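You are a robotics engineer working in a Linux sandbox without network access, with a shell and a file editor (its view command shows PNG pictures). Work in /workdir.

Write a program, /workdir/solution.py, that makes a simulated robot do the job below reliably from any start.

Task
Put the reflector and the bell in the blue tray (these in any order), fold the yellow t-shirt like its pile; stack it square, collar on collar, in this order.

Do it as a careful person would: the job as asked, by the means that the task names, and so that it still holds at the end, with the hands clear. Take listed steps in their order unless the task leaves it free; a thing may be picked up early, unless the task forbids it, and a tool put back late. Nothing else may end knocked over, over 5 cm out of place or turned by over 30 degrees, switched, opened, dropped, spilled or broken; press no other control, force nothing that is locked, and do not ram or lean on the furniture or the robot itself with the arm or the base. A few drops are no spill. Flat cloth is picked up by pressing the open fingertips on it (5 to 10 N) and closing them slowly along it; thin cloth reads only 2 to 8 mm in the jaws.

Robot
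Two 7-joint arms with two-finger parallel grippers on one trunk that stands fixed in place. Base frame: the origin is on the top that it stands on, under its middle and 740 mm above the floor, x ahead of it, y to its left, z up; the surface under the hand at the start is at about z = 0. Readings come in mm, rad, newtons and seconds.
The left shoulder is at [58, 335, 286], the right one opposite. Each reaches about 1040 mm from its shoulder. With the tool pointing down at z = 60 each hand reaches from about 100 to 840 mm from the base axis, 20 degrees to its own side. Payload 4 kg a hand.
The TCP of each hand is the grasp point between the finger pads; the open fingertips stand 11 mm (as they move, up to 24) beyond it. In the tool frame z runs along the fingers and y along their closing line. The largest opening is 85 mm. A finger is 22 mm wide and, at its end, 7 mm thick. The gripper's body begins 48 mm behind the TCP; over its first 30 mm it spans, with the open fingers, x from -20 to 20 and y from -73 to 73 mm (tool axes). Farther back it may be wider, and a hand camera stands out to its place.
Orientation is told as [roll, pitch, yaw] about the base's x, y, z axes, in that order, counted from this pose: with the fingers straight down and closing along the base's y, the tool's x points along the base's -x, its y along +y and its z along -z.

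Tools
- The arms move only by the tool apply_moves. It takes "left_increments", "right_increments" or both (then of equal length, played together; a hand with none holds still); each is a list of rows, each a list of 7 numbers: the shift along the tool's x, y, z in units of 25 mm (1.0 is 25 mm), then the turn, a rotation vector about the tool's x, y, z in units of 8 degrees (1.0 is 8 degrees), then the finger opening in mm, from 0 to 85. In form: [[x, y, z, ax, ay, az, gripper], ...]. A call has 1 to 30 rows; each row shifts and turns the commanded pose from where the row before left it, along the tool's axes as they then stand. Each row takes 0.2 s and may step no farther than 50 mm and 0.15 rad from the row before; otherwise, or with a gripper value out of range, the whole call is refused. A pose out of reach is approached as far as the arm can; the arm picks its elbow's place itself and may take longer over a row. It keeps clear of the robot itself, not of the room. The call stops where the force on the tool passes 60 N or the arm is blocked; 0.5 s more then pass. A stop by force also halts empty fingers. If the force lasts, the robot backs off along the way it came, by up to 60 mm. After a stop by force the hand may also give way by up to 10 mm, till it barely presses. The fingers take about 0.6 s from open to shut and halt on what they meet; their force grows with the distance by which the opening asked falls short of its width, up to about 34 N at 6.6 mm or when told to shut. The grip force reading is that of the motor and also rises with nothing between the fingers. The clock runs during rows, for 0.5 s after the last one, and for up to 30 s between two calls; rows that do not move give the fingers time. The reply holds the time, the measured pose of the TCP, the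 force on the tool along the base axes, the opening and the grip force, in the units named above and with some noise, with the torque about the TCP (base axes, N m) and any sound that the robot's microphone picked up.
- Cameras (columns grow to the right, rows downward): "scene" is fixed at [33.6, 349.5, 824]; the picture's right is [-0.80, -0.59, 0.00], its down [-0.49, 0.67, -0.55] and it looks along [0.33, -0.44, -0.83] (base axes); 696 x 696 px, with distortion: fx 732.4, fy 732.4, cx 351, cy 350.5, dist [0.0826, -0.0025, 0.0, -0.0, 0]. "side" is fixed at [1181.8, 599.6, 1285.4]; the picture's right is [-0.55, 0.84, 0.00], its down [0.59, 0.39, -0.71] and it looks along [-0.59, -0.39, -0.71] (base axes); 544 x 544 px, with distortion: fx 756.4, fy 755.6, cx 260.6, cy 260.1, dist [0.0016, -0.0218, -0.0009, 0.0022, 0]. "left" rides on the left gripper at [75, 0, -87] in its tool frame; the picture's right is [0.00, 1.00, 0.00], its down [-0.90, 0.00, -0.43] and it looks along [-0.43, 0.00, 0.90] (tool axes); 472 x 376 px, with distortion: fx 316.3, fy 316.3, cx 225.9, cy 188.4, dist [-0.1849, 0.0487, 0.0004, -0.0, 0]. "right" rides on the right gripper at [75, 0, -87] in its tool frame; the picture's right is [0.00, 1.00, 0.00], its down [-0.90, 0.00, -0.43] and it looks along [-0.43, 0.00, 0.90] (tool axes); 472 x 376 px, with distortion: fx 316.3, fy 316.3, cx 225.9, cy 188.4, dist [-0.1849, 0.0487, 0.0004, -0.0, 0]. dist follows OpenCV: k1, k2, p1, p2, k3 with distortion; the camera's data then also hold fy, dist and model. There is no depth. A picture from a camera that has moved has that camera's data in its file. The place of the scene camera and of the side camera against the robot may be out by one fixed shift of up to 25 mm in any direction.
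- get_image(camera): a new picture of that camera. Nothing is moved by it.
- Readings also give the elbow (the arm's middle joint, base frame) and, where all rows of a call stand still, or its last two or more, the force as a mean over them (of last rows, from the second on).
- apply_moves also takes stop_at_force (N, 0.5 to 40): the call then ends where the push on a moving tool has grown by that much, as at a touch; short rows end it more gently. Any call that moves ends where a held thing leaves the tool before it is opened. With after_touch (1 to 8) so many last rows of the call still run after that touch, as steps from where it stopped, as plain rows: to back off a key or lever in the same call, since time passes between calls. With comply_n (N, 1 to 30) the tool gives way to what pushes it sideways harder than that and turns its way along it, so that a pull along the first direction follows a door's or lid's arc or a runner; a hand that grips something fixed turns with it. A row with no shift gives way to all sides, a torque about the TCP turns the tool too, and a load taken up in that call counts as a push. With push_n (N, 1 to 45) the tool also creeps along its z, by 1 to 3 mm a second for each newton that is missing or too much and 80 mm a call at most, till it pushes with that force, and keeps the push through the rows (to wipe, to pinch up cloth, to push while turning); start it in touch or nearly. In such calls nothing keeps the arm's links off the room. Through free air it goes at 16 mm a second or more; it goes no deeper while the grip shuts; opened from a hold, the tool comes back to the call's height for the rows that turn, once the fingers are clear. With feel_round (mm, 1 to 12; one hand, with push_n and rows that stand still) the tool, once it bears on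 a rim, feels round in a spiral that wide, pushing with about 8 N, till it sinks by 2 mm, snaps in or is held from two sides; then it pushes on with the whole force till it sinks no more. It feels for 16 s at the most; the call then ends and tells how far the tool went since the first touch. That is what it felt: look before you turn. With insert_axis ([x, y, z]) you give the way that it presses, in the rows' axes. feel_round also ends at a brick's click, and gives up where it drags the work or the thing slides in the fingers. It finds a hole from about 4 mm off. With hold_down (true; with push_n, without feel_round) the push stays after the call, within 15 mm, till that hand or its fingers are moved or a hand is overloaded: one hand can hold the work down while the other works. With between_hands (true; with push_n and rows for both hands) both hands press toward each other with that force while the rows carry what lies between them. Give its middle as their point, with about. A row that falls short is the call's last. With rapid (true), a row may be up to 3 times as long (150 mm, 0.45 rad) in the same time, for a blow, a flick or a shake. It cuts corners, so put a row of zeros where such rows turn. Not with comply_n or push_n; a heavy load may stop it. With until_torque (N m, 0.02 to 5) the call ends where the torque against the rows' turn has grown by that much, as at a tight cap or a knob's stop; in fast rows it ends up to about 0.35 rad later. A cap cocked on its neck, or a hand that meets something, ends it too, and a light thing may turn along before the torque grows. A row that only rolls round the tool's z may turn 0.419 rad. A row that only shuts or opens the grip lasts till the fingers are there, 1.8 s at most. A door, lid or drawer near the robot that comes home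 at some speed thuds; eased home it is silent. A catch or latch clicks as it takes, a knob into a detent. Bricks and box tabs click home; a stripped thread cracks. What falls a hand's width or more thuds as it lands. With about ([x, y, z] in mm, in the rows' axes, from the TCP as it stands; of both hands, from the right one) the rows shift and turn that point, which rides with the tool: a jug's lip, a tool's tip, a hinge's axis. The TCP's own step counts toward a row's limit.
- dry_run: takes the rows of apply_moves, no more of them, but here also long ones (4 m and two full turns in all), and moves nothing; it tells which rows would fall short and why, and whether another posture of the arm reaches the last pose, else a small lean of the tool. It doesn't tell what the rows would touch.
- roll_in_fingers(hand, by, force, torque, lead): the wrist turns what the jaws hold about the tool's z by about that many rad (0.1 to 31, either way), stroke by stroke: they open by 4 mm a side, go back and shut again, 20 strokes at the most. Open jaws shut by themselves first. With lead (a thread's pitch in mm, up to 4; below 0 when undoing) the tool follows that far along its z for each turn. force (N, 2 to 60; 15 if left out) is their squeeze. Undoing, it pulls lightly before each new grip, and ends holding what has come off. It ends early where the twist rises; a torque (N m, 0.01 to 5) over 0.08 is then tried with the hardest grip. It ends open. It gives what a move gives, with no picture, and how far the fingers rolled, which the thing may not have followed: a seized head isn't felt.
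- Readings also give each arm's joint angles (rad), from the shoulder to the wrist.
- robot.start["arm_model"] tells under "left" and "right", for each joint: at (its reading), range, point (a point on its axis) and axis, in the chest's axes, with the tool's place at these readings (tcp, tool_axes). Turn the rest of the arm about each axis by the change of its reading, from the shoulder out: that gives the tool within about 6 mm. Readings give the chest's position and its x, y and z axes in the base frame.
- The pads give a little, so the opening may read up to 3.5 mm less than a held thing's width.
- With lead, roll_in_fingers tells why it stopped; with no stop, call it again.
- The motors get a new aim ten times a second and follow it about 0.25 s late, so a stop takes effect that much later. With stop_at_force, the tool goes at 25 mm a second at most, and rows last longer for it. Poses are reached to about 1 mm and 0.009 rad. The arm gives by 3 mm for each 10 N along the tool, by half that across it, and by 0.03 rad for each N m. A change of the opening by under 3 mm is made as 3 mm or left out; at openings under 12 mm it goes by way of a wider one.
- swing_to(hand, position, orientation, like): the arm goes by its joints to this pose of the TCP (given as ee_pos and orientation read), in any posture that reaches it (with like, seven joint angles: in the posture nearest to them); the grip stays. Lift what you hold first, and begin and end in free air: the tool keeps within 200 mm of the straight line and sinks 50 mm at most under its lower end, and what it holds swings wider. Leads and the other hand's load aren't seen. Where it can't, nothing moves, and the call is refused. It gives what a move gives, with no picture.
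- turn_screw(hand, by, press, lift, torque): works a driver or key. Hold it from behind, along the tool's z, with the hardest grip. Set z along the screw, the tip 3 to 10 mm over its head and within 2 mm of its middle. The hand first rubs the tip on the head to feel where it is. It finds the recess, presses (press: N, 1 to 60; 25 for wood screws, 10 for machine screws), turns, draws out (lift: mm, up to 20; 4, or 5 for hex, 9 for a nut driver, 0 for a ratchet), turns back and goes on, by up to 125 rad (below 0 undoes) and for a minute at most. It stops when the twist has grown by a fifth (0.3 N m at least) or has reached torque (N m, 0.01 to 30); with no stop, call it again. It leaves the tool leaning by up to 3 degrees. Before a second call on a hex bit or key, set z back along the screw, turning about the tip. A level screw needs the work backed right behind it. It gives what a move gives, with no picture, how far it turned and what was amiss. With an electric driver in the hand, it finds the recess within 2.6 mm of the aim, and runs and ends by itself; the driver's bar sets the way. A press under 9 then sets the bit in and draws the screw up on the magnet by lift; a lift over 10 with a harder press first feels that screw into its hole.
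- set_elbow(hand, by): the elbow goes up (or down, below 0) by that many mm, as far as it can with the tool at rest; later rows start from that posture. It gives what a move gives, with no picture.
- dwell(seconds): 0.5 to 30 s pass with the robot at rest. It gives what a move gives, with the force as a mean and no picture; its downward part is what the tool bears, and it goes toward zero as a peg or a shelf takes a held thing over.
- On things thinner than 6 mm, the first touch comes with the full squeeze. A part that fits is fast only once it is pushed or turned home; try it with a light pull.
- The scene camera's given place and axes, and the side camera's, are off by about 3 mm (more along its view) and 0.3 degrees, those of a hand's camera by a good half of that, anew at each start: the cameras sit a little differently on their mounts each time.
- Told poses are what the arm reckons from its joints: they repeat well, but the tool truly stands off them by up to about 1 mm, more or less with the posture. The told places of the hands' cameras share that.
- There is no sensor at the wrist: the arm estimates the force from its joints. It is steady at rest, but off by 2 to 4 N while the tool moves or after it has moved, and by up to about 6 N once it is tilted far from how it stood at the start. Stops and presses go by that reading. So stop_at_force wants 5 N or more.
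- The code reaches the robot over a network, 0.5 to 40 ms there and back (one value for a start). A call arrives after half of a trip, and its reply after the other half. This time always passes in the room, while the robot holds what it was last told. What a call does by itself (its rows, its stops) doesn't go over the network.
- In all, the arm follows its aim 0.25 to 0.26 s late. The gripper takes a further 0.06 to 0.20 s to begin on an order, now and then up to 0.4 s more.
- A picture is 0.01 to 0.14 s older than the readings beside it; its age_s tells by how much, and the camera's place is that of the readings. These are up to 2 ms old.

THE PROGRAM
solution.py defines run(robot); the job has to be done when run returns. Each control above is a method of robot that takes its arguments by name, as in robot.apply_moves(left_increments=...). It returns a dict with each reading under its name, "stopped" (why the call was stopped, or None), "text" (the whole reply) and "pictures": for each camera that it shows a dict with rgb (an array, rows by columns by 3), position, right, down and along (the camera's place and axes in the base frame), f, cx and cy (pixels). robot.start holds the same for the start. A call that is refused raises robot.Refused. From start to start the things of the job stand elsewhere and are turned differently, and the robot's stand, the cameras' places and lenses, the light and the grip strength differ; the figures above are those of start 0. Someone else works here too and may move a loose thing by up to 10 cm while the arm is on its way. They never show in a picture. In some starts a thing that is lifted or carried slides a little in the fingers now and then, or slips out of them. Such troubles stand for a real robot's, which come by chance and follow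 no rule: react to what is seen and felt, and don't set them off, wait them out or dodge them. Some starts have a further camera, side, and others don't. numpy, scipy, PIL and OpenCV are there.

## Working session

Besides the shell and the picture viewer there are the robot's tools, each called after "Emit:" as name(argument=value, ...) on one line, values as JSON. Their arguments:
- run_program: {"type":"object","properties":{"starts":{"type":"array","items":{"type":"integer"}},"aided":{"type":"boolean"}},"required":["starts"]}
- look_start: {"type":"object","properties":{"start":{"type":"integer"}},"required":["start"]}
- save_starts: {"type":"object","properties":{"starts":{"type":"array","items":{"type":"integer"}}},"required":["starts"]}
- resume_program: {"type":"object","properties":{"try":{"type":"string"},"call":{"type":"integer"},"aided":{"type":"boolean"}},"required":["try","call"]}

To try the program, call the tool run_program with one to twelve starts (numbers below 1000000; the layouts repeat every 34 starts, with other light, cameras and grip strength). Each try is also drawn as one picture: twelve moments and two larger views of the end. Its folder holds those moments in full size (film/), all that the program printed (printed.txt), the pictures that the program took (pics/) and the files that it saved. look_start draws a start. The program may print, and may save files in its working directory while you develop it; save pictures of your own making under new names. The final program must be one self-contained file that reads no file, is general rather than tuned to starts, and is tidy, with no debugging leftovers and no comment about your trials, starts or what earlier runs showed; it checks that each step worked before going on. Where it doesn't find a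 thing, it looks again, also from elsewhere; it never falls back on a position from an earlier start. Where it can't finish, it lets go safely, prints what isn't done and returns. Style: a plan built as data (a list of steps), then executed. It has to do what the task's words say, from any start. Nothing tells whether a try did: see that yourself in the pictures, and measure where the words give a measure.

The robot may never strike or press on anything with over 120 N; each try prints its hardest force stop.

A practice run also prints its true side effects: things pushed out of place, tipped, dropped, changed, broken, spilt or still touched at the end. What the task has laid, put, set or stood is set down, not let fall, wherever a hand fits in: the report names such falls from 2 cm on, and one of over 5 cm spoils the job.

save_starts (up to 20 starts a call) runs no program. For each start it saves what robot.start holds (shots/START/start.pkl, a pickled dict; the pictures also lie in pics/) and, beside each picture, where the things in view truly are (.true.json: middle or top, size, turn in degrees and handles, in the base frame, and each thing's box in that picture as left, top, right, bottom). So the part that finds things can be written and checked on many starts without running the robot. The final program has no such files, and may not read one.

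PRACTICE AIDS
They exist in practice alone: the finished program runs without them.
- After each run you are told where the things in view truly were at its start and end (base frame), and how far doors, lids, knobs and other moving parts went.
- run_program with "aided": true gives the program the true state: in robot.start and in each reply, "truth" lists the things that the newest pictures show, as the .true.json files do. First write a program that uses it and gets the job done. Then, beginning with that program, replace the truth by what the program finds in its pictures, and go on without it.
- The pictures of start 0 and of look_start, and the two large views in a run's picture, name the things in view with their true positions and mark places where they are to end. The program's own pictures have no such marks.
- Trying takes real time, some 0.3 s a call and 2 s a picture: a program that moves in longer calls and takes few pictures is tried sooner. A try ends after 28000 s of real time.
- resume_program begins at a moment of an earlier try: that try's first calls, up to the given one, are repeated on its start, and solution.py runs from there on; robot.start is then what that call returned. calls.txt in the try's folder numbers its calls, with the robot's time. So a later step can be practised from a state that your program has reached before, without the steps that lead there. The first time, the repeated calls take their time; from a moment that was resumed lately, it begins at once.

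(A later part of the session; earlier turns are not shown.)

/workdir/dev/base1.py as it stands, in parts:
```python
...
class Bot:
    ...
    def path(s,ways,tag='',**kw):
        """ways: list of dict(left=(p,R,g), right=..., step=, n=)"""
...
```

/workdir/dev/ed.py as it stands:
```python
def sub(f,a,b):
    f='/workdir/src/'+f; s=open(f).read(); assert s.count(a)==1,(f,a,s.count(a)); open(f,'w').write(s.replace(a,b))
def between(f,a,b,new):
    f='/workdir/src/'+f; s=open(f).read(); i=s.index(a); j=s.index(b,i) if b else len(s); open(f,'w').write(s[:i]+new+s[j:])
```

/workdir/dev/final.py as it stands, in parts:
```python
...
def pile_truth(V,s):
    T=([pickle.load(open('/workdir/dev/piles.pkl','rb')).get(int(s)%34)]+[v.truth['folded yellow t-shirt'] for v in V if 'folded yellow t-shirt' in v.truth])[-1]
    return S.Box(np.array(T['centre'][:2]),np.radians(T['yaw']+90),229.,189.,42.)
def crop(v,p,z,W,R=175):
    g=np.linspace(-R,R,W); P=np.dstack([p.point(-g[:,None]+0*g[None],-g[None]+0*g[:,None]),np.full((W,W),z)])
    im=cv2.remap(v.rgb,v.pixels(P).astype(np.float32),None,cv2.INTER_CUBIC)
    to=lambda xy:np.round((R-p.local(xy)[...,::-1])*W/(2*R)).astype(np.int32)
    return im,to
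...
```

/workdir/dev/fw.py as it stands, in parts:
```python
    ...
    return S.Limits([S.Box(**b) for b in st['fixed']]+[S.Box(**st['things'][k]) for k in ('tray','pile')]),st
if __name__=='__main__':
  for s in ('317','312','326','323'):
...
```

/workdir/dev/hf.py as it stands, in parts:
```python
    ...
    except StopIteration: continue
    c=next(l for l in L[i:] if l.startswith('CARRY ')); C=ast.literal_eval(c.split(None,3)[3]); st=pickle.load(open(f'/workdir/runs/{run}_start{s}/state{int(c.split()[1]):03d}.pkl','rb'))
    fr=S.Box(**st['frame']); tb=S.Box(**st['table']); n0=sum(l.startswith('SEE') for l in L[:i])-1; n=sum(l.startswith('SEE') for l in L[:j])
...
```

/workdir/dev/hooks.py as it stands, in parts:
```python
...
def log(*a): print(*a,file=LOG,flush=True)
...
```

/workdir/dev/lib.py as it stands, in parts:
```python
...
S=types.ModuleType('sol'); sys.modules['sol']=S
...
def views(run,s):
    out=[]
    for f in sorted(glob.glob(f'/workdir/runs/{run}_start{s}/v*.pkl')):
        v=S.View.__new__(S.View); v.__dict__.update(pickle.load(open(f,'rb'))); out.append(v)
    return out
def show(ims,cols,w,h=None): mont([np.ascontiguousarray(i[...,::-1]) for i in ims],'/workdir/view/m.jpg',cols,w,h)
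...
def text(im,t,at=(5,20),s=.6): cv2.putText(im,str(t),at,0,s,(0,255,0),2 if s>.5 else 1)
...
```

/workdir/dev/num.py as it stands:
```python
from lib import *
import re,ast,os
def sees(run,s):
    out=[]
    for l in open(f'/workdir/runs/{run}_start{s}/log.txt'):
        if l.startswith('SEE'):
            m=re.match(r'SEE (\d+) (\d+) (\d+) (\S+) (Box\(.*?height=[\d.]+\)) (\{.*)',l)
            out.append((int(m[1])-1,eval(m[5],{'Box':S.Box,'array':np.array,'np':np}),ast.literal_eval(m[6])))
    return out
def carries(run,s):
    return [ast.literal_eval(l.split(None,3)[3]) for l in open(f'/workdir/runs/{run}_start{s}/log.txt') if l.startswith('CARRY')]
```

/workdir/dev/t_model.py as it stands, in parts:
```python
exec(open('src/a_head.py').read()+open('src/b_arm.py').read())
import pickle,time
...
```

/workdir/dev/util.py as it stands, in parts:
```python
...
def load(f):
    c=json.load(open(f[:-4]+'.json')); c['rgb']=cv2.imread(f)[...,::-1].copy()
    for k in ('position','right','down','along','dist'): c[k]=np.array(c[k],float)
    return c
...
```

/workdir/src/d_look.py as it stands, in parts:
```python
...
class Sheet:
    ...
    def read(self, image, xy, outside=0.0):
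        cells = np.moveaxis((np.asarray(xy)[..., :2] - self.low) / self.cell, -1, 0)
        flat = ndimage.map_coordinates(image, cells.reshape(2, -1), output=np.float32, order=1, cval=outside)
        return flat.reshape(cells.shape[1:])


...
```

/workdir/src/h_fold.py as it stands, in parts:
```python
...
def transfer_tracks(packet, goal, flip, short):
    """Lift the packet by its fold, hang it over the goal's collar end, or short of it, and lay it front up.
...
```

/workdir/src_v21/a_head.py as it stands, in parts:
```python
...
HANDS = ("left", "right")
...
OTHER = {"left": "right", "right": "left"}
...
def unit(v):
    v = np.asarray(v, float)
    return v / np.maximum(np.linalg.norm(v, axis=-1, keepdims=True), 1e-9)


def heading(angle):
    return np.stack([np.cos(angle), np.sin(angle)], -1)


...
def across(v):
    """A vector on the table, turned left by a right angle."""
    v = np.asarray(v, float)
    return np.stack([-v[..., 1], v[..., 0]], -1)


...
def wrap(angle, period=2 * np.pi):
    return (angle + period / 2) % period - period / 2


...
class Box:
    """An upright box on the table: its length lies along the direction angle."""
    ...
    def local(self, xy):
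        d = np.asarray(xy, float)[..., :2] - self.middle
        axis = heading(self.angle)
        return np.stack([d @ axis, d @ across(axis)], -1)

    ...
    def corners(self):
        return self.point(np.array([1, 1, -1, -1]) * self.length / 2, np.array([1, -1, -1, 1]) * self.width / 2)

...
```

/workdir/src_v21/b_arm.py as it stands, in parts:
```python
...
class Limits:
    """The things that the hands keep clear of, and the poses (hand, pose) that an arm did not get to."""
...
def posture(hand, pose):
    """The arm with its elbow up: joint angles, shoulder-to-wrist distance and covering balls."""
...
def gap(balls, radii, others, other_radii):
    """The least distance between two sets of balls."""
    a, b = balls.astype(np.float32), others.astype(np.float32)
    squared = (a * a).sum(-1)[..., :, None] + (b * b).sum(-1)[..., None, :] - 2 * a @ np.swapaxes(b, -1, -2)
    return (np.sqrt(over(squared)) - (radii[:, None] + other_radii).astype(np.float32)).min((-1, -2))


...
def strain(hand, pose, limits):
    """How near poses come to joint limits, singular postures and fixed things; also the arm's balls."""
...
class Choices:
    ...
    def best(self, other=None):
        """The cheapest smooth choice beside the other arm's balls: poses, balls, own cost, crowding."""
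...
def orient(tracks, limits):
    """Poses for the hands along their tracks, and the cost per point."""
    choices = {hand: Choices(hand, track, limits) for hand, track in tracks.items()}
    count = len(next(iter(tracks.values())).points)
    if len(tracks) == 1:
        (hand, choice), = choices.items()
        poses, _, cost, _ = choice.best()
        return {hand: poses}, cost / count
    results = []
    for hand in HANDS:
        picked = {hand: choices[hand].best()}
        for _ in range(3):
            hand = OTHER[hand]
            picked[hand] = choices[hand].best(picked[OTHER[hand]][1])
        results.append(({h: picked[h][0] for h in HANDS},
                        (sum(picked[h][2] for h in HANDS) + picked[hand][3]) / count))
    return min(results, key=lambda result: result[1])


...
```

View /workdir/view/m.jpg

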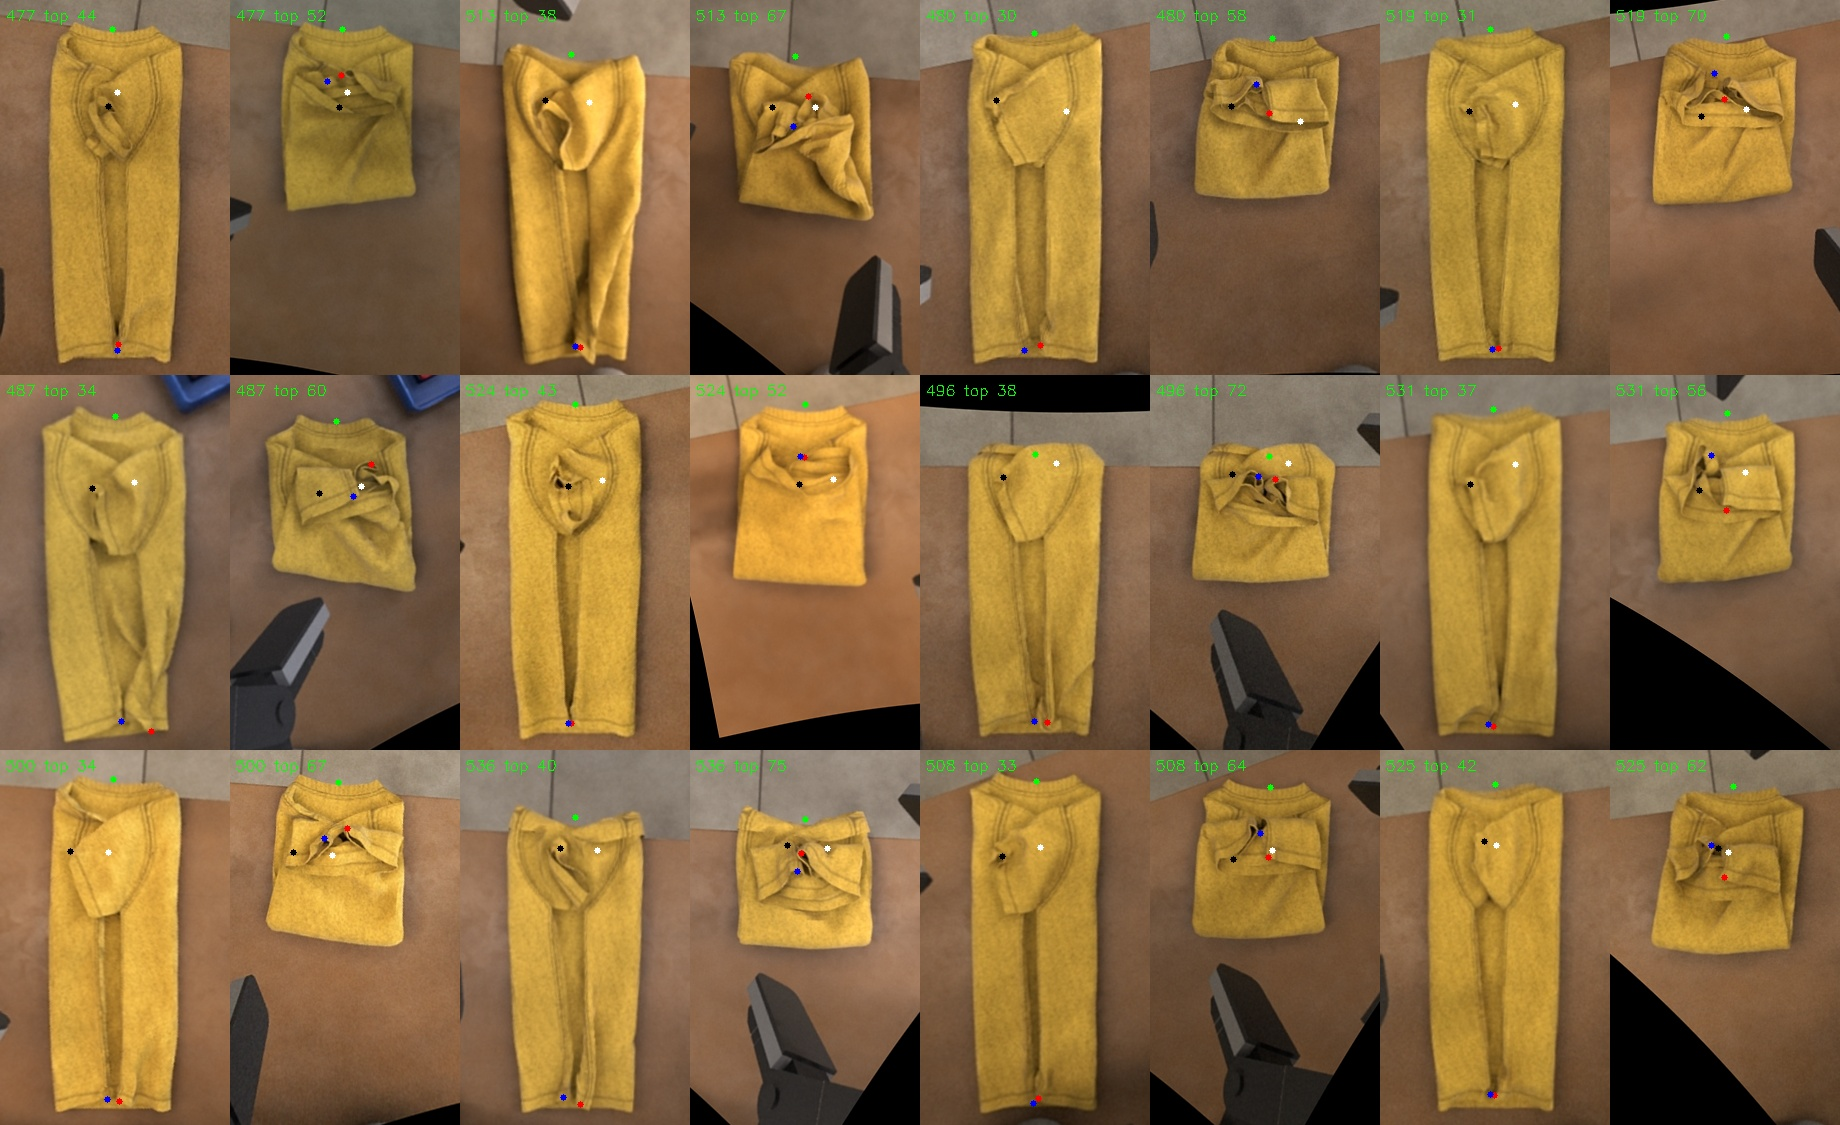

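```bash
cd /workdir/dev; export OMP_NUM_THREADS=1; cat > /tmp/z.py <<'P'
import sys; sys.path.insert(0,'/workdir/dev')
from num import *
from final import pile_truth,crop
ims=[]
for s in sys.argv[2:]:
    V=views(sys.argv[1],s); p=pile_truth(V,s)
    for v in V[-2:]:
        im,to=crop(v,p,45.,450,160); cv2.polylines(im,[to(p.corners())],True,(0,255,0),1); T=v.truth['yellow t-shirt']
        for c in T['own_corners'][:2]: cv2.circle(im,tuple(map(int,to(np.array(c)))),3,(255,0,0),-1)
        for c in T['corners']: cv2.circle(im,tuple(map(int,to(np.array(c)))),3,(0,0,255),-1)
        text(im,f"{s} cam {p.local(v.position).round()}",s=.5); ims.append(im)
    print(s,T)
show(ims,4,450,450)
P
python3 /tmp/z.py 022 480 525 519 536 477 500
```

```text
480 {'name': 'yellow t-shirt', 'centre': [214.0, 527.0, 54.0], 'corners': [[120.0, 616.0, 50.0], [119.0, 424.0, 50.0], [301.0, 443.0, 66.0], [313.0, 607.0, 59.0]], 'top_z': 78.0, 'own_corners': [[115.0, 486.0, 47.0], [122.0, 600.0, 44.0], [186.0, 486.0, 62.0], [169.0, 557.0, 48.0]], 'lies_open': 0.28, 'neck': [103.0, 519.0, 42.0]}
525 {'name': 'yellow t-shirt', 'centre': [188.0, 561.0, 54.0], 'corners': [[42.0, 530.0, 39.0], [212.0, 436.0, 70.0], [320.0, 570.0, 51.0], [123.0, 682.0, 46.0]], 'top_z': 76.0, 'own_corners': [[96.0, 591.0, 43.0], [181.0, 646.0, 49.0], [153.0, 590.0, 65.0], [157.0, 605.0, 47.0]], 'lies_open': 0.3, 'neck': [82.0, 617.0, 28.0]}
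519 {'name': 'yellow t-shirt', 'centre': [270.0, 437.0, 54.0], 'corners': [[137.0, 470.0, 56.0], [187.0, 317.0, 45.0], [381.0, 377.0, 55.0], [350.0, 545.0, 52.0]], 'top_z': 76.0, 'own_corners': [[186.0, 390.0, 43.0], [185.0, 479.0, 46.0], [240.0, 382.0, 61.0], [235.0, 459.0, 48.0]], 'lies_open': 0.3, 'neck': [150.0, 395.0, 37.0]}
536 {'name': 'yellow t-shirt', 'centre': [139.0, 538.0, 56.0], 'corners': [[16.0, 587.0, 52.0], [77.0, 427.0, 45.0], [261.0, 507.0, 58.0], [194.0, 652.0, 52.0]], 'top_z': 82.0, 'own_corners': [[105.0, 474.0, 46.0], [39.0, 584.0, 48.0], [96.0, 489.0, 58.0], [99.0, 529.0, 50.0]], 'lies_open': 0.27, 'neck': [39.0, 507.0, 43.0]}
477 {'name': 'yellow t-shirt', 'centre': [359.0, 347.0, 55.0], 'corners': [[203.0, 404.0, 45.0], [242.0, 255.0, 40.0], [454.0, 275.0, 60.0], [459.0, 435.0, 65.0]], 'top_z': 83.0, 'own_corners': [[302.0, 301.0, 45.0], [320.0, 362.0, 43.0], [291.0, 339.0, 53.0], [316.0, 345.0, 49.0]], 'lies_open': 0.29, 'neck': [216.0, 351.0, 34.0]}
500 {'name': 'yellow t-shirt', 'centre': [287.0, 435.0, 55.0], 'corners': [[159.0, 505.0, 48.0], [196.0, 332.0, 51.0], [373.0, 351.0, 59.0], [376.0, 509.0, 55.0]], 'top_z': 81.0, 'own_corners': [[186.0, 370.0, 43.0], [198.0, 463.0, 54.0], [260.0, 447.0, 55.0], [271.0, 498.0, 59.0]], 'lies_open': 0.27, 'neck': [168.0, 450.0, 42.0]}
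```

View /workdir/view/m.jpg

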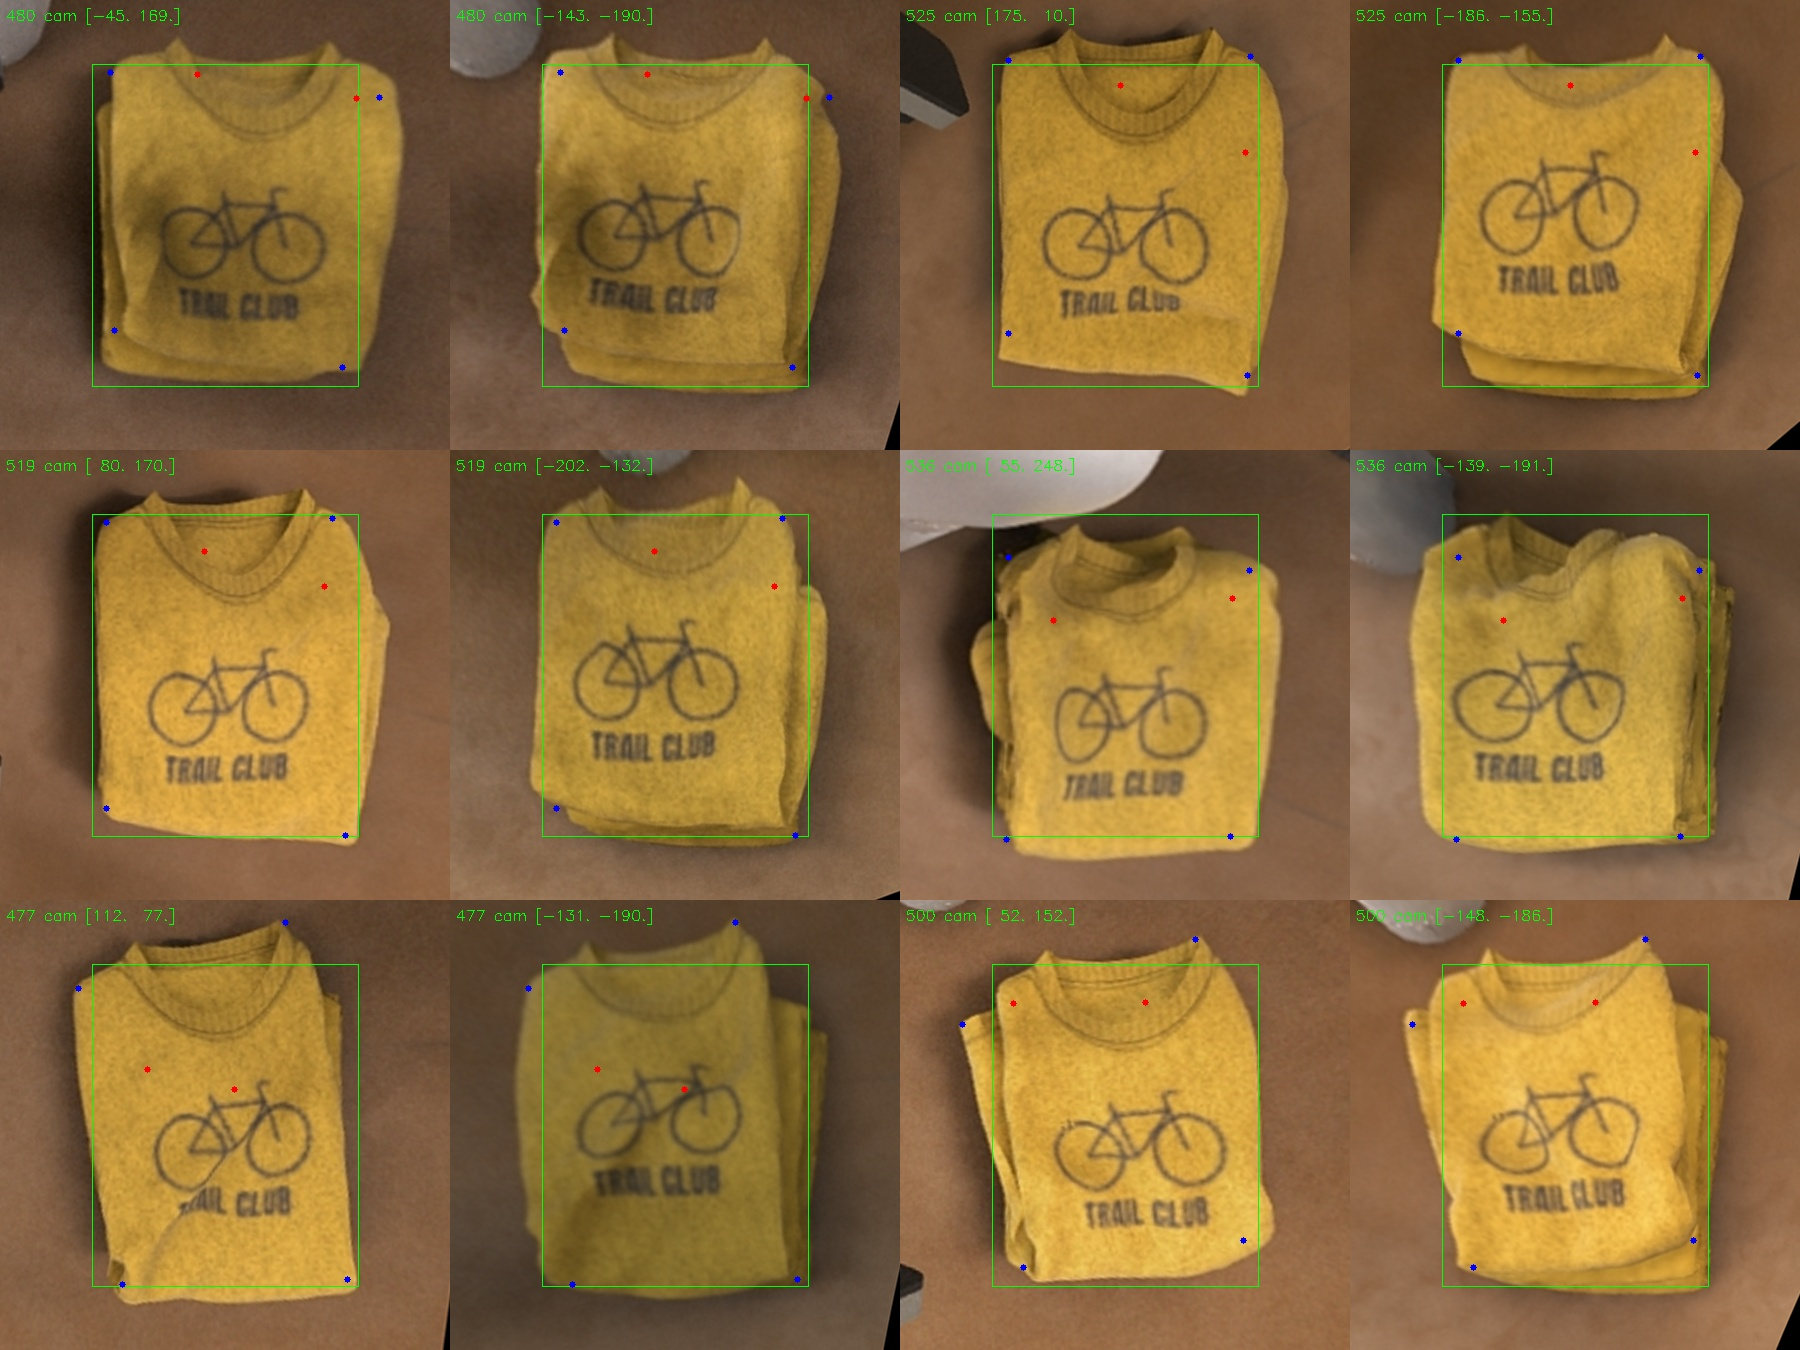

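```bash
cd /workdir/dev; export OMP_NUM_THREADS=1; cat hang.py; cat > /tmp/h2.py <<'P'
import sys; sys.path.insert(0,'/workdir/dev')
from num import *
for s in sys.argv[2:]:
    L=open(f'/workdir/runs/{sys.argv[1]}_start{s}/log.txt').read().split('\n'); o=[]
    E=sees(sys.argv[1],s); fr=E[-1][1]; T=E[-1][2]
    o.append(('packet',fr.local(np.array(T['own_corners'][:2]))[:,1].round().tolist(),round(fr.local(T['neck'])[1])))
    for l in L:
        if l.startswith('HANG'):
            d=ast.literal_eval(l.split(None,3)[3]); a,b=np.array(d['left']),np.array(d['right']); m=(a+b)[:3]/2; u=S.unit((a-b)[:2]); f=-S.across(u)
            g=lambda p:[round((p[:2]-m[:2])@u),round((p[:2]-m[:2])@f),round(p[2]-m[2])]
            o.append((l.split()[2],[g(np.array(p)) for p in d['own_corners'][:2]+[d['neck']]]))
    c=carries(sys.argv[1],s)[-1]
    print(s,*o,'closing',[round(np.degrees(S.wrap(np.radians(q[3]+90)-fr.angle,np.pi))) for q in c.values()])
P
python3 /tmp/h2.py 021 340 353 362 376 382 402 413 418 449 461; python3 /tmp/h2.py 022 477 513 480 519 487 524 496 531 500 536 508 525
```

```text
from lib import *
import ast,re
for s in sys.argv[2:]:
    L=[l for l in open(f'/workdir/runs/{sys.argv[1]}_start{s}/log.txt') if l.startswith('HANG')][:2]
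    out=[]
    for l in L:
        d=ast.literal_eval(l[l.index('{'):]); a,b=np.array(d['left'][:3]),np.array(d['right'][:3]); m=(a+b)/2; e=S.unit((a-b)[:2]); f=-S.across(e)
        g=lambda p:[round((np.array(p)-m)[:2]@e),round((np.array(p)-m)[:2]@f),round(p[2]-m[2])]
        out.append(f"neck {g(d['neck'])} hem {[g(c) for c in d['own_corners'][:2]]}")
    print(s,' | '.join(out))
340 ('packet', [-34.0, 13.0], -2) ('4', [[-39, 10, -168], [72, 18, -181], [-18, -18, -197]]) ('9', [[-21, -157, -14], [105, -156, -21], [8, -191, -17]]) closing [-30, -15]
353 ('packet', [-13.0, 18.0], -17) ('4', [[-5, 10, -201], [29, -4, -154], [-33, -29, -184]]) ('9', [[-3, -124, -15], [42, -129, 2], [-14, -177, -15]]) closing [-15, -15]
362 ('packet', [-16.0, 13.0], -1) ('4', [[-4, 24, -187], [35, 10, -166], [3, -10, -189]]) ('9', [[-9, -158, -5], [44, -145, -3], [9, -177, -16]]) closing [-15, -30]
376 ('packet', [-11.0, 16.0], 17) ('4', [[-70, 29, -177], [19, 31, -178], [17, -26, -173]]) ('9', [[-91, -152, -15], [21, -124, 3], [13, -153, -18]]) closing [30, 30]
382 ('packet', [-17.0, 51.0], -5) ('4', [[-68, -7, -168], [40, 14, -163], [-30, -28, -169]]) ('9', [[-73, -154, -10], [42, -137, -13], [-23, -160, -15]]) closing [15, 30]
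402 ('packet', [-36.0, 14.0], 12) ('4', [[-46, 9, -139], [12, -1, -190], [9, -29, -176]]) ('9', [[-55, -120, -9], [11, -143, -12], [-10, -161, -6]]) closing [0, 15]
413 ('packet', [-28.0, 20.0], 12) ('4', [[-38, 20, -152], [85, 33, -187], [0, -11, -176]]) ('9', [[-37, -131, 8], [126, -174, -31], [-3, -162, -7]]) closing [-30, 0]
418 ('packet', [7.0, 14.0], 1) ('4', [[3, 24, -167], [38, 13, -172], [4, -31, -205]]) ('9', [[1, -149, -12], [39, -150, -5], [8, -193, -18]]) closing [0, -30]
449 ('packet', [-3.0, 25.0], -10) ('4', [[-5, 45, -141], [34, 17, -132], [-9, -12, -210]]) ('9', [[-17, -125, -10], [51, -101, -2], [-5, -186, -20]]) closing [-15, -30]
461 ('packet', [-28.0, 28.0], 5) ('4', [[-24, 31, -150], [41, 17, -173], [0, -49, -169]]) ('9', [[-33, -125, -14], [58, -158, -5], [-1, -172, -14]]) closing [-30, -15]
477 ('packet', [4.0, 23.0], 3) closing [15, 30]
513 ('packet', [-4.0, 15.0], 13) closing [15, 15]
480 ('packet', [-6.0, 11.0], -10) closing [-30, 0]
519 ('packet', [1.0, 14.0], -2) closing [-30, -15]
487 ('packet', [-35.0, -10.0], 11) closing [-15, 0]
524 ('packet', [0.0, 7.0], -1) closing [-30, -15]
496 ('packet', [-13.0, 8.0], -6) closing [-30, -30]
531 ('packet', [-1.0, 18.0], -3) closing [-30, 0]
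500 ('packet', [-3.0, 26.0], 8) closing [30, 30]
536 ('packet', [5.0, 9.0], 0) closing [-30, -15]
508 ('packet', [-4.0, 6.0], -7) closing [-30, 0]
525 ('packet', [1.0, 18.0], -11) closing [-30, -15]
```

```bash
cd /workdir/dev; export OMP_NUM_THREADS=1; cat > tc.py <<'P'
# cost of the transfer for fixed closing pairs
from num import *
from dataclasses import replace
import itertools
def state(run,s):
    L=open(f'/workdir/runs/{run}_start{s}/log.txt').read().split('\n'); c=[l for l in L if l.startswith('CARRY ')][-1]
    st=pickle.load(open(f'/workdir/runs/{run}_start{s}/state{int(c.split()[1]):03d}.pkl','rb')); C=ast.literal_eval(c.split(None,3)[3])
    fr=S.Box(**st['frame']); m=np.mean([q[:2] for q in C.values()],0)
    packet=S.Box(m+(112-32)*S.heading(fr.angle),fr.angle,224,176); pile=S.Box(**st['things']['pile'])
    return packet,pile,S.Limits([S.Box(**b) for b in st['fixed']]+[pile,S.Box(**st['things']['tray'])])
if __name__=='__main__':
  for s in sys.argv[2:]:
    packet,pile,lim=state(sys.argv[1],s); o=[]
    for a,b in ((0,0),(-15,15),(15,-15),(-30,30),(30,-30),(-15,0),(0,-15),(15,0),(0,15),(-30,-15)):
        tr=S.transfer_tracks(packet,pile,True,0)
        tr={h:replace(t,closing=t.closing+np.radians(d),insist=1000) for (h,t),d in zip(tr.items(),(a,b))}
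        p,c=S.orient(tr,lim); o.append(f"{c:5.1f}")
    print(s,packet.middle.round(),round(np.degrees(packet.angle)),pile.middle.round(),round(np.degrees(S.wrap(pile.angle+np.pi))),*o)
P
python3 tc.py 022 477 513 480 519 487 524 496 531 500 536 508 525
```

```text
477 [486.  15.] 9 [343. 353.] -2  21.2  11.9  36.9   6.9  36.5  21.9  38.3  17.5   9.8  11.4
513 [ 423. -261.] 4 [220.  85.] -6   7.9   5.3  16.0   4.2  29.5   9.0  17.5   6.9   3.7  17.0
480 [411.  37.] -12 [220. 518.] 5  28.3  22.6  46.0  26.1  42.6  19.0  27.2  45.8  32.0  14.4
519 [446.  17.] -12 [265. 430.] 18  21.7  13.7  35.5  14.1  38.3  13.4  18.8  38.5  21.9   7.9
487 [ 460. -340.] 7 [250. -71.] 46   3.3   2.2   6.2   2.0  11.0   2.4   4.0   5.1   3.2   3.3
524 [483. -15.] -11 [288. 376.] 15  16.9  10.8  29.9   9.0  35.2   9.3  15.6  31.3  18.3   6.1
496 [408. 128.] 0 [132. 573.] -17  41.0  27.1  51.7  26.6  44.5  23.3  38.8  50.0  44.7  14.9
531 [405.  56.] -7 [196. 494.] 1  35.4  26.0  51.6  28.5  45.0  21.5  39.4  47.4  39.9  20.9
500 [411.  88.] 4 [280. 437.] -7  46.9  26.0  44.8  11.6  36.7  24.0  51.5  42.7  29.1  13.7
536 [413. 137.] 3 [122. 538.] 25  81.1  86.7  88.6 164.0  84.3  62.5  81.7  83.0 105.8  56.5
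508 [ 384. -130.] -20 [322. 209.] 0  22.1  10.0  37.6   6.3  36.1  11.8  21.2  39.3  22.0   7.1
525 [406.  47.] -8 [184. 544.] -29  32.3  22.0  44.7  21.3  42.7  17.9  27.3  44.6  36.5   6.9
```

```bash
cd /workdir/dev; export OMP_NUM_THREADS=1; cat > /tmp/tc2.py <<'P'
import sys; sys.path.insert(0,'/workdir/dev')
from tc import *
np.set_printoptions(linewidth=200,suppress=True,precision=0)
for s in sys.argv[2:]:
    packet,pile,lim=state(sys.argv[1],s)
    for a,b in ((0,0),(15,-15),(-30,-15)):
        tr=S.transfer_tracks(packet,pile,True,0)
        tr={h:replace(t,closing=t.closing+np.radians(d),insist=1000) for (h,t),d in zip(tr.items(),(a,b))}
        p,c=S.orient(tr,lim); print(s,a,b,round(c,1)); B={}
        for h,q in p.items():
            st,B[h]=S.strain(h,q,lim); j,span,_=S.posture(h,q)
            print('  ',h,'yaw',np.degrees(q[0,3]).round(),'strain',st.round(),'lean',np.degrees(q[[0,2,5,9],4:]).round().tolist(),'nod',(j[:,5]*10).round(),'twist',(j[:,4]*10).round(),'roll',(j[:,6]*10).round(),'span',span[[0,2,5,9]].round())
        print('   gap',S.gap(B['left'],S.ARM_RADII,B['right'],S.ARM_RADII).round())
P
python3 /tmp/tc2.py 022 519 480 525
```

```text
519 0 0 21.7
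   left yaw 258.0 strain [84.  0.  0.  0.  0.  0.  0.  0.  0.  0.] lean [[1.0, -39.0], [-20.0, -34.0], [-1.0, -40.0], [-12.0, -45.0]] nod [ 7. 11. 15. 17. 17. 16. 15. 14. 14. 14.] twist [-17.  -7.  -6.  -3.  -2.  -1.  -2.  -2.  -2.  -3.] roll [  2. -11. -15.  -9.  -7.  -6.  -6.  -7. -10. -10.] span [315. 592. 411. 528.]
   right yaw -102.0 strain [16.  0.  0.  0.  0.  1.  0.  0.  0.  0.] lean [[9.0, -2.0], [2.0, 7.0], [-34.0, 14.0], [-7.0, 21.0]] nod [ 4.  7. 12. 11. 12. 16. 16. 13. 10. 11.] twist [-4.  1.  1.  1.  2.  6.  6.  5.  3.  3.] roll [1. 8. 9. 8. 7. 7. 7. 8. 9. 9.] span [401. 554. 705. 698.]
   gap [23. 43. 43. 87. 40. 44. 66. 71. 87. 87.]
519 15 -15 35.5
   left yaw 273.0 strain [200.   1.   0.   0.   0.   0.   0.   0.   0.   0.] lean [[12.0, -44.0], [-9.0, -46.0], [15.0, -45.0], [6.0, -52.0]] nod [ 9. 12. 13. 17. 17. 16. 15. 14. 14. 14.] twist [-21.  -9.  -8.  -5.  -3.  -2.  -3.  -4.  -4.  -5.] roll [  5. -12. -14. -10.  -7.  -6.  -6.  -7. -10. -10.] span [264. 521. 403. 502.]
   right yaw -117.0 strain [5. 0. 0. 0. 0. 0. 0. 0. 0. 0.] lean [[8.0, -4.0], [13.0, -7.0], [-30.0, 14.0], [14.0, 16.0]] nod [ 5.  8. 12. 12. 14. 16. 15. 14. 11.  9.] twist [-4.  0. -3. -5.  1.  6.  6.  4.  1. -2.] roll [-1.  4.  2.  2.  3.  4.  5.  5.  5.  3.] span [414. 545. 697. 679.]
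   gap [36. 55. 41. 40. 32. 41. 63. 89. 85. 72.]
519 -30 -15 7.9
   left yaw 228.0 strain [1. 0. 0. 0. 0. 0. 0. 0. 0. 0.] lean [[-18.0, -34.0], [-25.0, -28.0], [-8.0, -37.0], [-33.0, -33.0]] nod [ 8. 12. 17. 17. 17. 16. 15. 15. 15. 15.] twist [-9. -6. -6. -4. -2. -1. -1. -1. -0. -1.] roll [ -2.  -7. -10.  -1.   1.  -1.  -1.  -5.  -8.  -8.] span [422. 625. 413. 559.]
   right yaw -117.0 strain [5. 0. 0. 0. 0. 0. 0. 0. 0. 0.] lean [[8.0, -4.0], [17.0, 0.0], [-30.0, 14.0], [14.0, 16.0]] nod [ 5.  7. 10. 12. 14. 16. 15. 14. 11.  9.] twist [-4.  1. -2. -5.  1.  6.  6.  4.  1. -2.] roll [-1.  5.  3.  2.  3.  4.  5.  5.  5.  3.] span [414. 509. 697. 679.]
   gap [26. 35. 33. 30. 29. 34. 56. 43. 42. 41.]
480 0 0 28.3
   left yaw 258.0 strain [97.  0.  0.  0.  5.  0.  0.  0.  0.  0.] lean [[-0.0, -46.0], [-9.0, -44.0], [16.0, -44.0], [-19.0, -49.0]] nod [ 8. 11. 13. 18. 18. 18. 17. 17. 17. 17.] twist [-16.  -8.  -8.  -6.  -4.  -2.  -1.  -1.  -1.  -2.] roll [  4.  -9. -10.   1.   3.   1.  -1.  -5.  -8.  -8.] span [292. 492. 506. 600.]
   right yaw -102.0 strain [14.  0.  0.  0.  0.  8.  2.  0.  0.  0.] lean [[9.0, -2.0], [0.0, -0.0], [-43.0, 29.0], [-3.0, 30.0]] nod [ 4.  8. 13. 10. 12. 14. 13. 10. 11.  8.] twist [-4.  0.  0. -0.  4.  9.  9.  5.  5.  3.] roll [-0.  5.  7.  4.  4.  4.  5.  5.  6.  7.] span [397. 567. 706. 683.]
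   gap [38. 43. 38. 56.  6.  9. 29. 45. 93. 93.]
480 15 -15 46.0
   left yaw 93.0 strain [17.  0.  0.  0.  0.  0.  0.  0.  0.  0.] lean [[9.0, 8.0], [-15.0, 7.0], [-45.0, -8.0], [-31.0, -3.0]] nod [ 4. 12. 17. 17. 15. 16. 13. 13. 15. 12.] twist [ 6. -1. -0.  3.  3.  4.  4.  3.  3.  3.] roll [ 1. 10. 10. 18. 20. 19. 19. 18. 17. 17.] span [356. 631. 438. 490.]
   right yaw -117.0 strain [59.  0.  1. 12.  0.  8.  0.  0.  0.  0.] lean [[12.0, 3.0], [-21.0, 48.0], [-69.0, 58.0], [-8.0, 32.0]] nod [ 3. 14. 14. 12. 12. 14. 13. 12. 10.  8.] twist [-6.  8.  9.  1. 12. 17. 15. 12.  8.  5.] roll [-5. 12. 11.  1.  5.  7.  7.  6.  5.  5.] span [367. 515. 645. 685.]
   gap [-45.  19.  18.  22.  29.  39.  47.  29.  25.  19.]
480 -30 -15 14.4
   left yaw 228.0 strain [4. 0. 0. 0. 0. 0. 0. 0. 0. 0.] lean [[-13.0, -28.0], [-10.0, -32.0], [-13.0, -27.0], [-38.0, -17.0]] nod [ 6.  9. 13. 18. 17. 16. 15. 14. 15. 15.] twist [-10.  -8.  -6.  -4.  -1.   1.   1.   1.   2.   2.] roll [-1. -3. -7.  3.  3.  1.  1. -3. -7. -7.] span [363. 522. 477. 556.]
   right yaw -117.0 strain [ 4.  0.  0.  3.  0. 11.  2.  0.  0.  1.] lean [[8.0, -4.0], [3.0, 7.0], [-58.0, 50.0], [-21.0, 35.0]] nod [ 5.  6. 11. 11. 11. 13. 11.  9. 10. 10.] twist [-4.  1.  1. -2.  9. 15. 13.  7.  8.  8.] roll [-2.  4.  5.  0.  4.  6.  6.  4.  5.  5.] span [410. 532. 642. 705.]
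   gap [14. 42. 42. 24. 26. 33. 42. 70. 56. 56.]
525 0 0 32.3
   left yaw 262.0 strain [128.   0.   0.   0.   0.   0.   0.   0.   0.   0.] lean [[3.0, -46.0], [-4.0, -30.0], [-14.0, -26.0], [-39.0, -15.0]] nod [ 8.  7. 12. 18. 18. 17. 16. 15. 14. 14.] twist [-18.  -9.  -6.  -1.   1.   1.   1.   2.   2.   2.] roll [  5.  -9. -13.  -1.   1.   2.   2.  -2.  -6.  -7.] span [266. 490. 547. 528.]
   right yaw -98.0 strain [17.  0.  0.  0.  3.  4.  2.  0.  0.  0.] lean [[9.0, -1.0], [-27.0, 19.0], [-65.0, 62.0], [-18.0, 28.0]] nod [ 4.  9. 16. 13. 13. 12. 11. 11. 10. 10.] twist [-4.  5.  5. 11. 17. 18. 15.  8.  5.  6.] roll [ 1. 12. 10.  2.  5.  5.  4.  0. -0.  1.] span [396. 614. 689. 686.]
   gap [38. 43. 58. 75. 34. 44. 48. 40. 38. 38.]
525 15 -15 44.7
   left yaw 97.0 strain [16.  0.  0.  0.  0.  0.  0.  0.  0.  0.] lean [[8.0, 9.0], [-16.0, 6.0], [-42.0, 19.0], [-27.0, 15.0]] nod [ 4.  9. 17. 15. 15. 13. 13. 11. 10.  9.] twist [ 6.  1. -0.  4.  7.  7.  7.  6.  5.  5.] roll [ 1.  7. 10. 22. 22. 22. 21. 21. 19. 18.] span [350. 618. 403. 406.]
   right yaw -113.0 strain [66.  0.  2.  0.  0.  2.  2.  0.  0.  1.] lean [[11.0, 3.0], [-38.0, 25.0], [-76.0, 72.0], [-54.0, 52.0]] nod [ 2. 16. 18. 12. 14. 14. 12. 13. 13. 13.] twist [-6.  7.  6. 15. 20. 20. 18. 17. 14. 14.] roll [-4. 11.  8.  4.  6.  6.  5.  6.  5.  5.] span [366. 635. 703. 703.]
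   gap [-45.   8.  -3.  23.  34.  34.  24.  25.  15.  15.]
525 -30 -15 6.9
   left yaw 232.0 strain [10.  0.  0.  0.  0.  0.  0.  0.  0.  0.] lean [[-11.0, -29.0], [-8.0, -32.0], [-26.0, -16.0], [-41.0, 7.0]] nod [ 6.  8. 12. 18. 17. 16. 15. 13. 13. 12.] twist [-11.  -8.  -6.   1.   2.   3.   3.   4.   4.   4.] roll [-0. -3. -7.  2.  5.  5.  5.  0. -5. -5.] span [340. 502. 517. 481.]
   right yaw -113.0 strain [5. 0. 0. 0. 0. 2. 2. 0. 0. 0.] lean [[8.0, -4.0], [-28.0, 12.0], [-76.0, 72.0], [-43.0, 41.0]] nod [ 5. 10. 17. 13. 14. 14. 11. 11. 12. 12.] twist [-4.  3.  4. 14. 20. 20. 15. 11. 12. 12.] roll [-2.  7.  7.  2.  6.  6.  3.  1.  3.  3.] span [409. 638. 703. 697.]
   gap [14. 28. 37. 61. 60. 76. 49. 35. 28. 28.]
```

```bash
cd /workdir/dev; export OMP_NUM_THREADS=1; python3 - <<'P'
import pickle,glob
d=pickle.load(open(sorted(glob.glob('/workdir/shots/*/start.pkl'))[0],'rb'))
for h in ('left','right'):
    m=d['arm_model'][h]; print(h,[j['range'] for j in (m['joints'] if isinstance(m,dict) and 'joints' in m else m)] )
P
cat > /tmp/e2.py <<'P'
import sys; sys.path.insert(0,'/workdir/dev')
from ed import *
sub('b_arm.py','''    for hand in HANDS:
        picked = {hand: choices[hand].best()}
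        for _ in range(3):
''','''    for hand, lean in itertools.product(HANDS, (0.0, 0.35)):
        poses = choices[hand].best()[0]
        poses[:, 4:] += lean * unit(tracks[OTHER[hand]].points - tracks[hand].points)[:, :2]
        picked = {hand: (poses, posture(hand, poses)[2])}
        for _ in range(3):
''')
P
python3 /tmp/e2.py; python3 tc.py 022 477 513 480 519 487 524 496 531 500 536 508 525
```

```text
477 [486.  15.] 9 [343. 353.] -2  20.8  11.9  36.9   6.9  36.9  20.8  38.1  17.5   9.8  11.4
513 [ 423. -261.] 4 [220.  85.] -6   7.9   5.3  15.9   4.2  29.4   8.9  17.3   6.9   3.7  16.6
480 [411.  37.] -12 [220. 518.] 5  28.3  22.6  45.8  26.1  41.0  19.0  27.2  45.3  32.0  14.4
519 [446.  17.] -12 [265. 430.] 18  21.7  13.7  35.5  14.1  38.4  13.4  18.8  38.5  21.9   7.9
487 [ 460. -340.] 7 [250. -71.] 46   3.3   2.2   5.5   2.0  11.0   2.3   4.0   5.1   3.2   3.3
524 [483. -15.] -11 [288. 376.] 15  16.9  10.8  29.9   9.0  34.8   9.3  15.6  31.3  18.3   6.1
496 [408. 128.] 0 [132. 573.] -17  41.0  27.1  51.7  26.6  43.1  23.3  38.8  46.8  44.7  14.9
531 [405.  56.] -7 [196. 494.] 1  35.4  26.0  51.5  28.5  44.8  21.5  39.4  47.4  39.9  20.9
500 [411.  88.] 4 [280. 437.] -7  46.7  26.0  44.2  11.6  36.4  24.0  48.8  42.5  28.9  13.7
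536 [413. 137.] 3 [122. 538.] 25  81.1  86.7  85.8 164.0  84.3  62.5  81.7  82.5 104.7  56.5
508 [ 384. -130.] -20 [322. 209.] 0  22.1  10.0  37.6   6.3  36.1  11.8  21.2  38.6  22.0   6.7
525 [406.  47.] -8 [184. 544.] -29  32.3  22.0  43.0  21.3  42.7  17.9  27.3  44.4  36.5   6.9Traceback (most recent call last):
  File "<stdin>", line 4, in <module>
TypeError: string indices must be integers, not 'str'
```

```bash
cd /workdir/dev; export OMP_NUM_THREADS=1; cp ../src_v21/b_arm.py ../src/b_arm.py; python3 - <<'P'
import pickle,glob
d=pickle.load(open(sorted(glob.glob('/workdir/shots/*/start.pkl'))[0],'rb'))
print(d['arm_model'])
P
cd ../runs; grep -h "^[0-9]* apply" 022_start525/log.txt | tail -32 | head -12 | cut -c1-200
```

```text
{'left': {'at': [-0.47927, 0.33755, -1.16902, 1.46992, 0.31015, 1.53624, 2.46318], 'range': [[-3.05433, 3.05433], [-2.19911, 2.19911], [-3.05433, 3.05433], [0.03491, 2.53073], [-3.05433, 3.05433], [-2.04204, 2.04204], [-3.05433, 3.05433]], 'point': [[60.0, 330.0, -128.3], [57.5, 334.8, 0.0], [116.4, 372.6, 198.5], [174.5, 399.9, 399.0], [332.8, 264.3, 393.9], [415.1, 197.6, 390.3], [415.1, 197.5, 222.8]], 'axis': [[0.0, 0.0, -1.0], [-0.4611, 0.8874, 0.0], [0.2939, 0.1527, 0.9436], [0.5903, 0.7474, -0.3048], [0.7776, -0.6279, -0.0339], [0.6282, 0.778, 0.0002], [0.0007, -0.0003, -1.0]], 'slides': [False, False, False, False, False, False, False], 'tcp': [415.2, 197.4, 80.8], 'tool_axes': [[-1.0, 0.0009, -0.0007], [0.0009, 1.0, -0.0003], [0.0007, -0.0003, -1.0]]}, 'right': {'at': [-0.19513, 0.31992, -0.80006, 1.60047, 0.23492, 1.31964, 2.50333], 'range': [[-3.05433, 3.05433], [-2.19911, 2.19911], [-3.05433, 3.05433], [0.03491, 2.53073], [-3.05433, 3.05433], [-2.04204, 2.04204], [-3.05433, 3.05433]], 'point': [[60.0, -330.0, -128.3], [59.0,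 -335.3, 0.0], [122.6, -354.4, 199.7], [184.1, -362.0, 400.9], [343.0, -236.5, 350.8], [425.3, -175.3, 324.6], [425.4, -175.0, 157.1]], 'axis': [[0.0, 0.0, 1.0], [0.1939, 0.981, 0.0], [-0.3085, 0.061, -0.9493], [-0.5329, 0.8156, 0.2256], [-0.7784, -0.577, 0.2473], [-0.5955, 0.8034, 0.0001], [-0.001, -0.0008, 1.0]], 'slides': [False, False, False, False, False, False, False], 'tcp': [425.6, -174.9, 15.1], 'tool_axes': [[-1.0, 0.0004, -0.001], [0.0004, 1.0, 0.0008], [0.001, 0.0008, -1.0]]}}
92 apply_moves t 227.9 real 6 None [('l', [165.2, 187.1, 93.5], [-0.3, 0.4, 0.4], 51.1), ('r', [147.6, 15.4, 95.2], [-0.1, 0.7, 1.1], 51.1)] elb 34.0 42.0
93 apply_moves t 229.0 real 7 None [('l', [134.1, 173.8, 37.6], [0.6, 1.0, 0.4], 51.6), ('r', [130.8, 15.3, 40.6], [-0.4, 0.3, 1.2], 51.1)] elb 63.0 51.0
94 apply_moves t 233.2 real 87 None [('l', [137.7, 151.7, 26.9], [-1.1, 3.2, 10.2], 3.6), ('r', [119.6, 34.8, 27.4], [1.1, -2.1, 4.5], 6.8)] elb 73.0 51.0
95 apply_moves t 236.1 real 70 None [('l', [428.3, 110.8, 47.2], [-1.0, 1.0, 1.2], 3.1), ('r', [411.0, -10.0, 48.0], [1.1, 0.2, 1.3], 6.5)] elb 11.0 82.0
96 apply_moves t 238.6 real 46 None [('l', [485.2, 122.2, 131.2], [-0.5, 0.8, 0.1], 34.4), ('r', [455.1, -33.7, 131.7], [0.6, -0.3, 1.3], 33.6)] elb 7.0 71.0
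97 apply_moves t 241.6 real 5 None [('l', [538.3, 287.3, 264.3], [-1.4, -0.8, 0.6], 34.4), ('r', [397.5, 46.3, 301.4], [-0.2, -0.4, -0.2], 85.2)] elb 2.0 32.0
99 apply_moves t 244.9 real 5 None [('l', [538.5, 286.8, 264.3], [-1.4, -0.8, 0.6], 34.4), ('r', [410.0, -67.8, 302.0], [0.6, 1.1, 0.7], 84.8)] elb 3.0 100.0
101 apply_moves t 249.5 real 7 None [('l', [102.1, 807.9, 264.8], [0.4, 1.5, -0.7], 34.0), ('r', [242.0, 422.9, 368.5], [-0.1, 0.3, 2.7], 85.2)] elb 65.0 55.0
103 apply_moves t 257.2 real 12 None [('l', [327.8, 164.6, 95.1], [0.2, 1.5, -0.4], 54.4), ('r', [286.8, 11.8, 95.8], [0.1, 0.1, 1.1], 54.0)] elb 20.0 26.0
104 apply_moves t 258.1 real 12 None [('l', [317.8, 139.5, 38.6], [0.3, 1.8, -0.5], 54.4), ('r', [294.3, 7.7, 39.3], [-1.7, 0.4, 1.5], 54.0)] elb 47.0 20.0
105 apply_moves t 261.9 real 123 None [('l', [336.9, 125.2, 29.9], [-4.8, 4.4, 14.4], 8.4), ('r', [316.1, 1.2, 29.7], [-5.1, 0.3, 7.7], 7.6)] elb 46.0 19.0
106 apply_moves t 269.1 real 136 None [('l', [121.7, 656.8, 279.0], [-0.2, 0.2, 0.9], 7.6), ('r', [72.7, 529.9, 255.3], [1.7, -0.1, 1.8], 6.0)] elb 32.0 124.0
```

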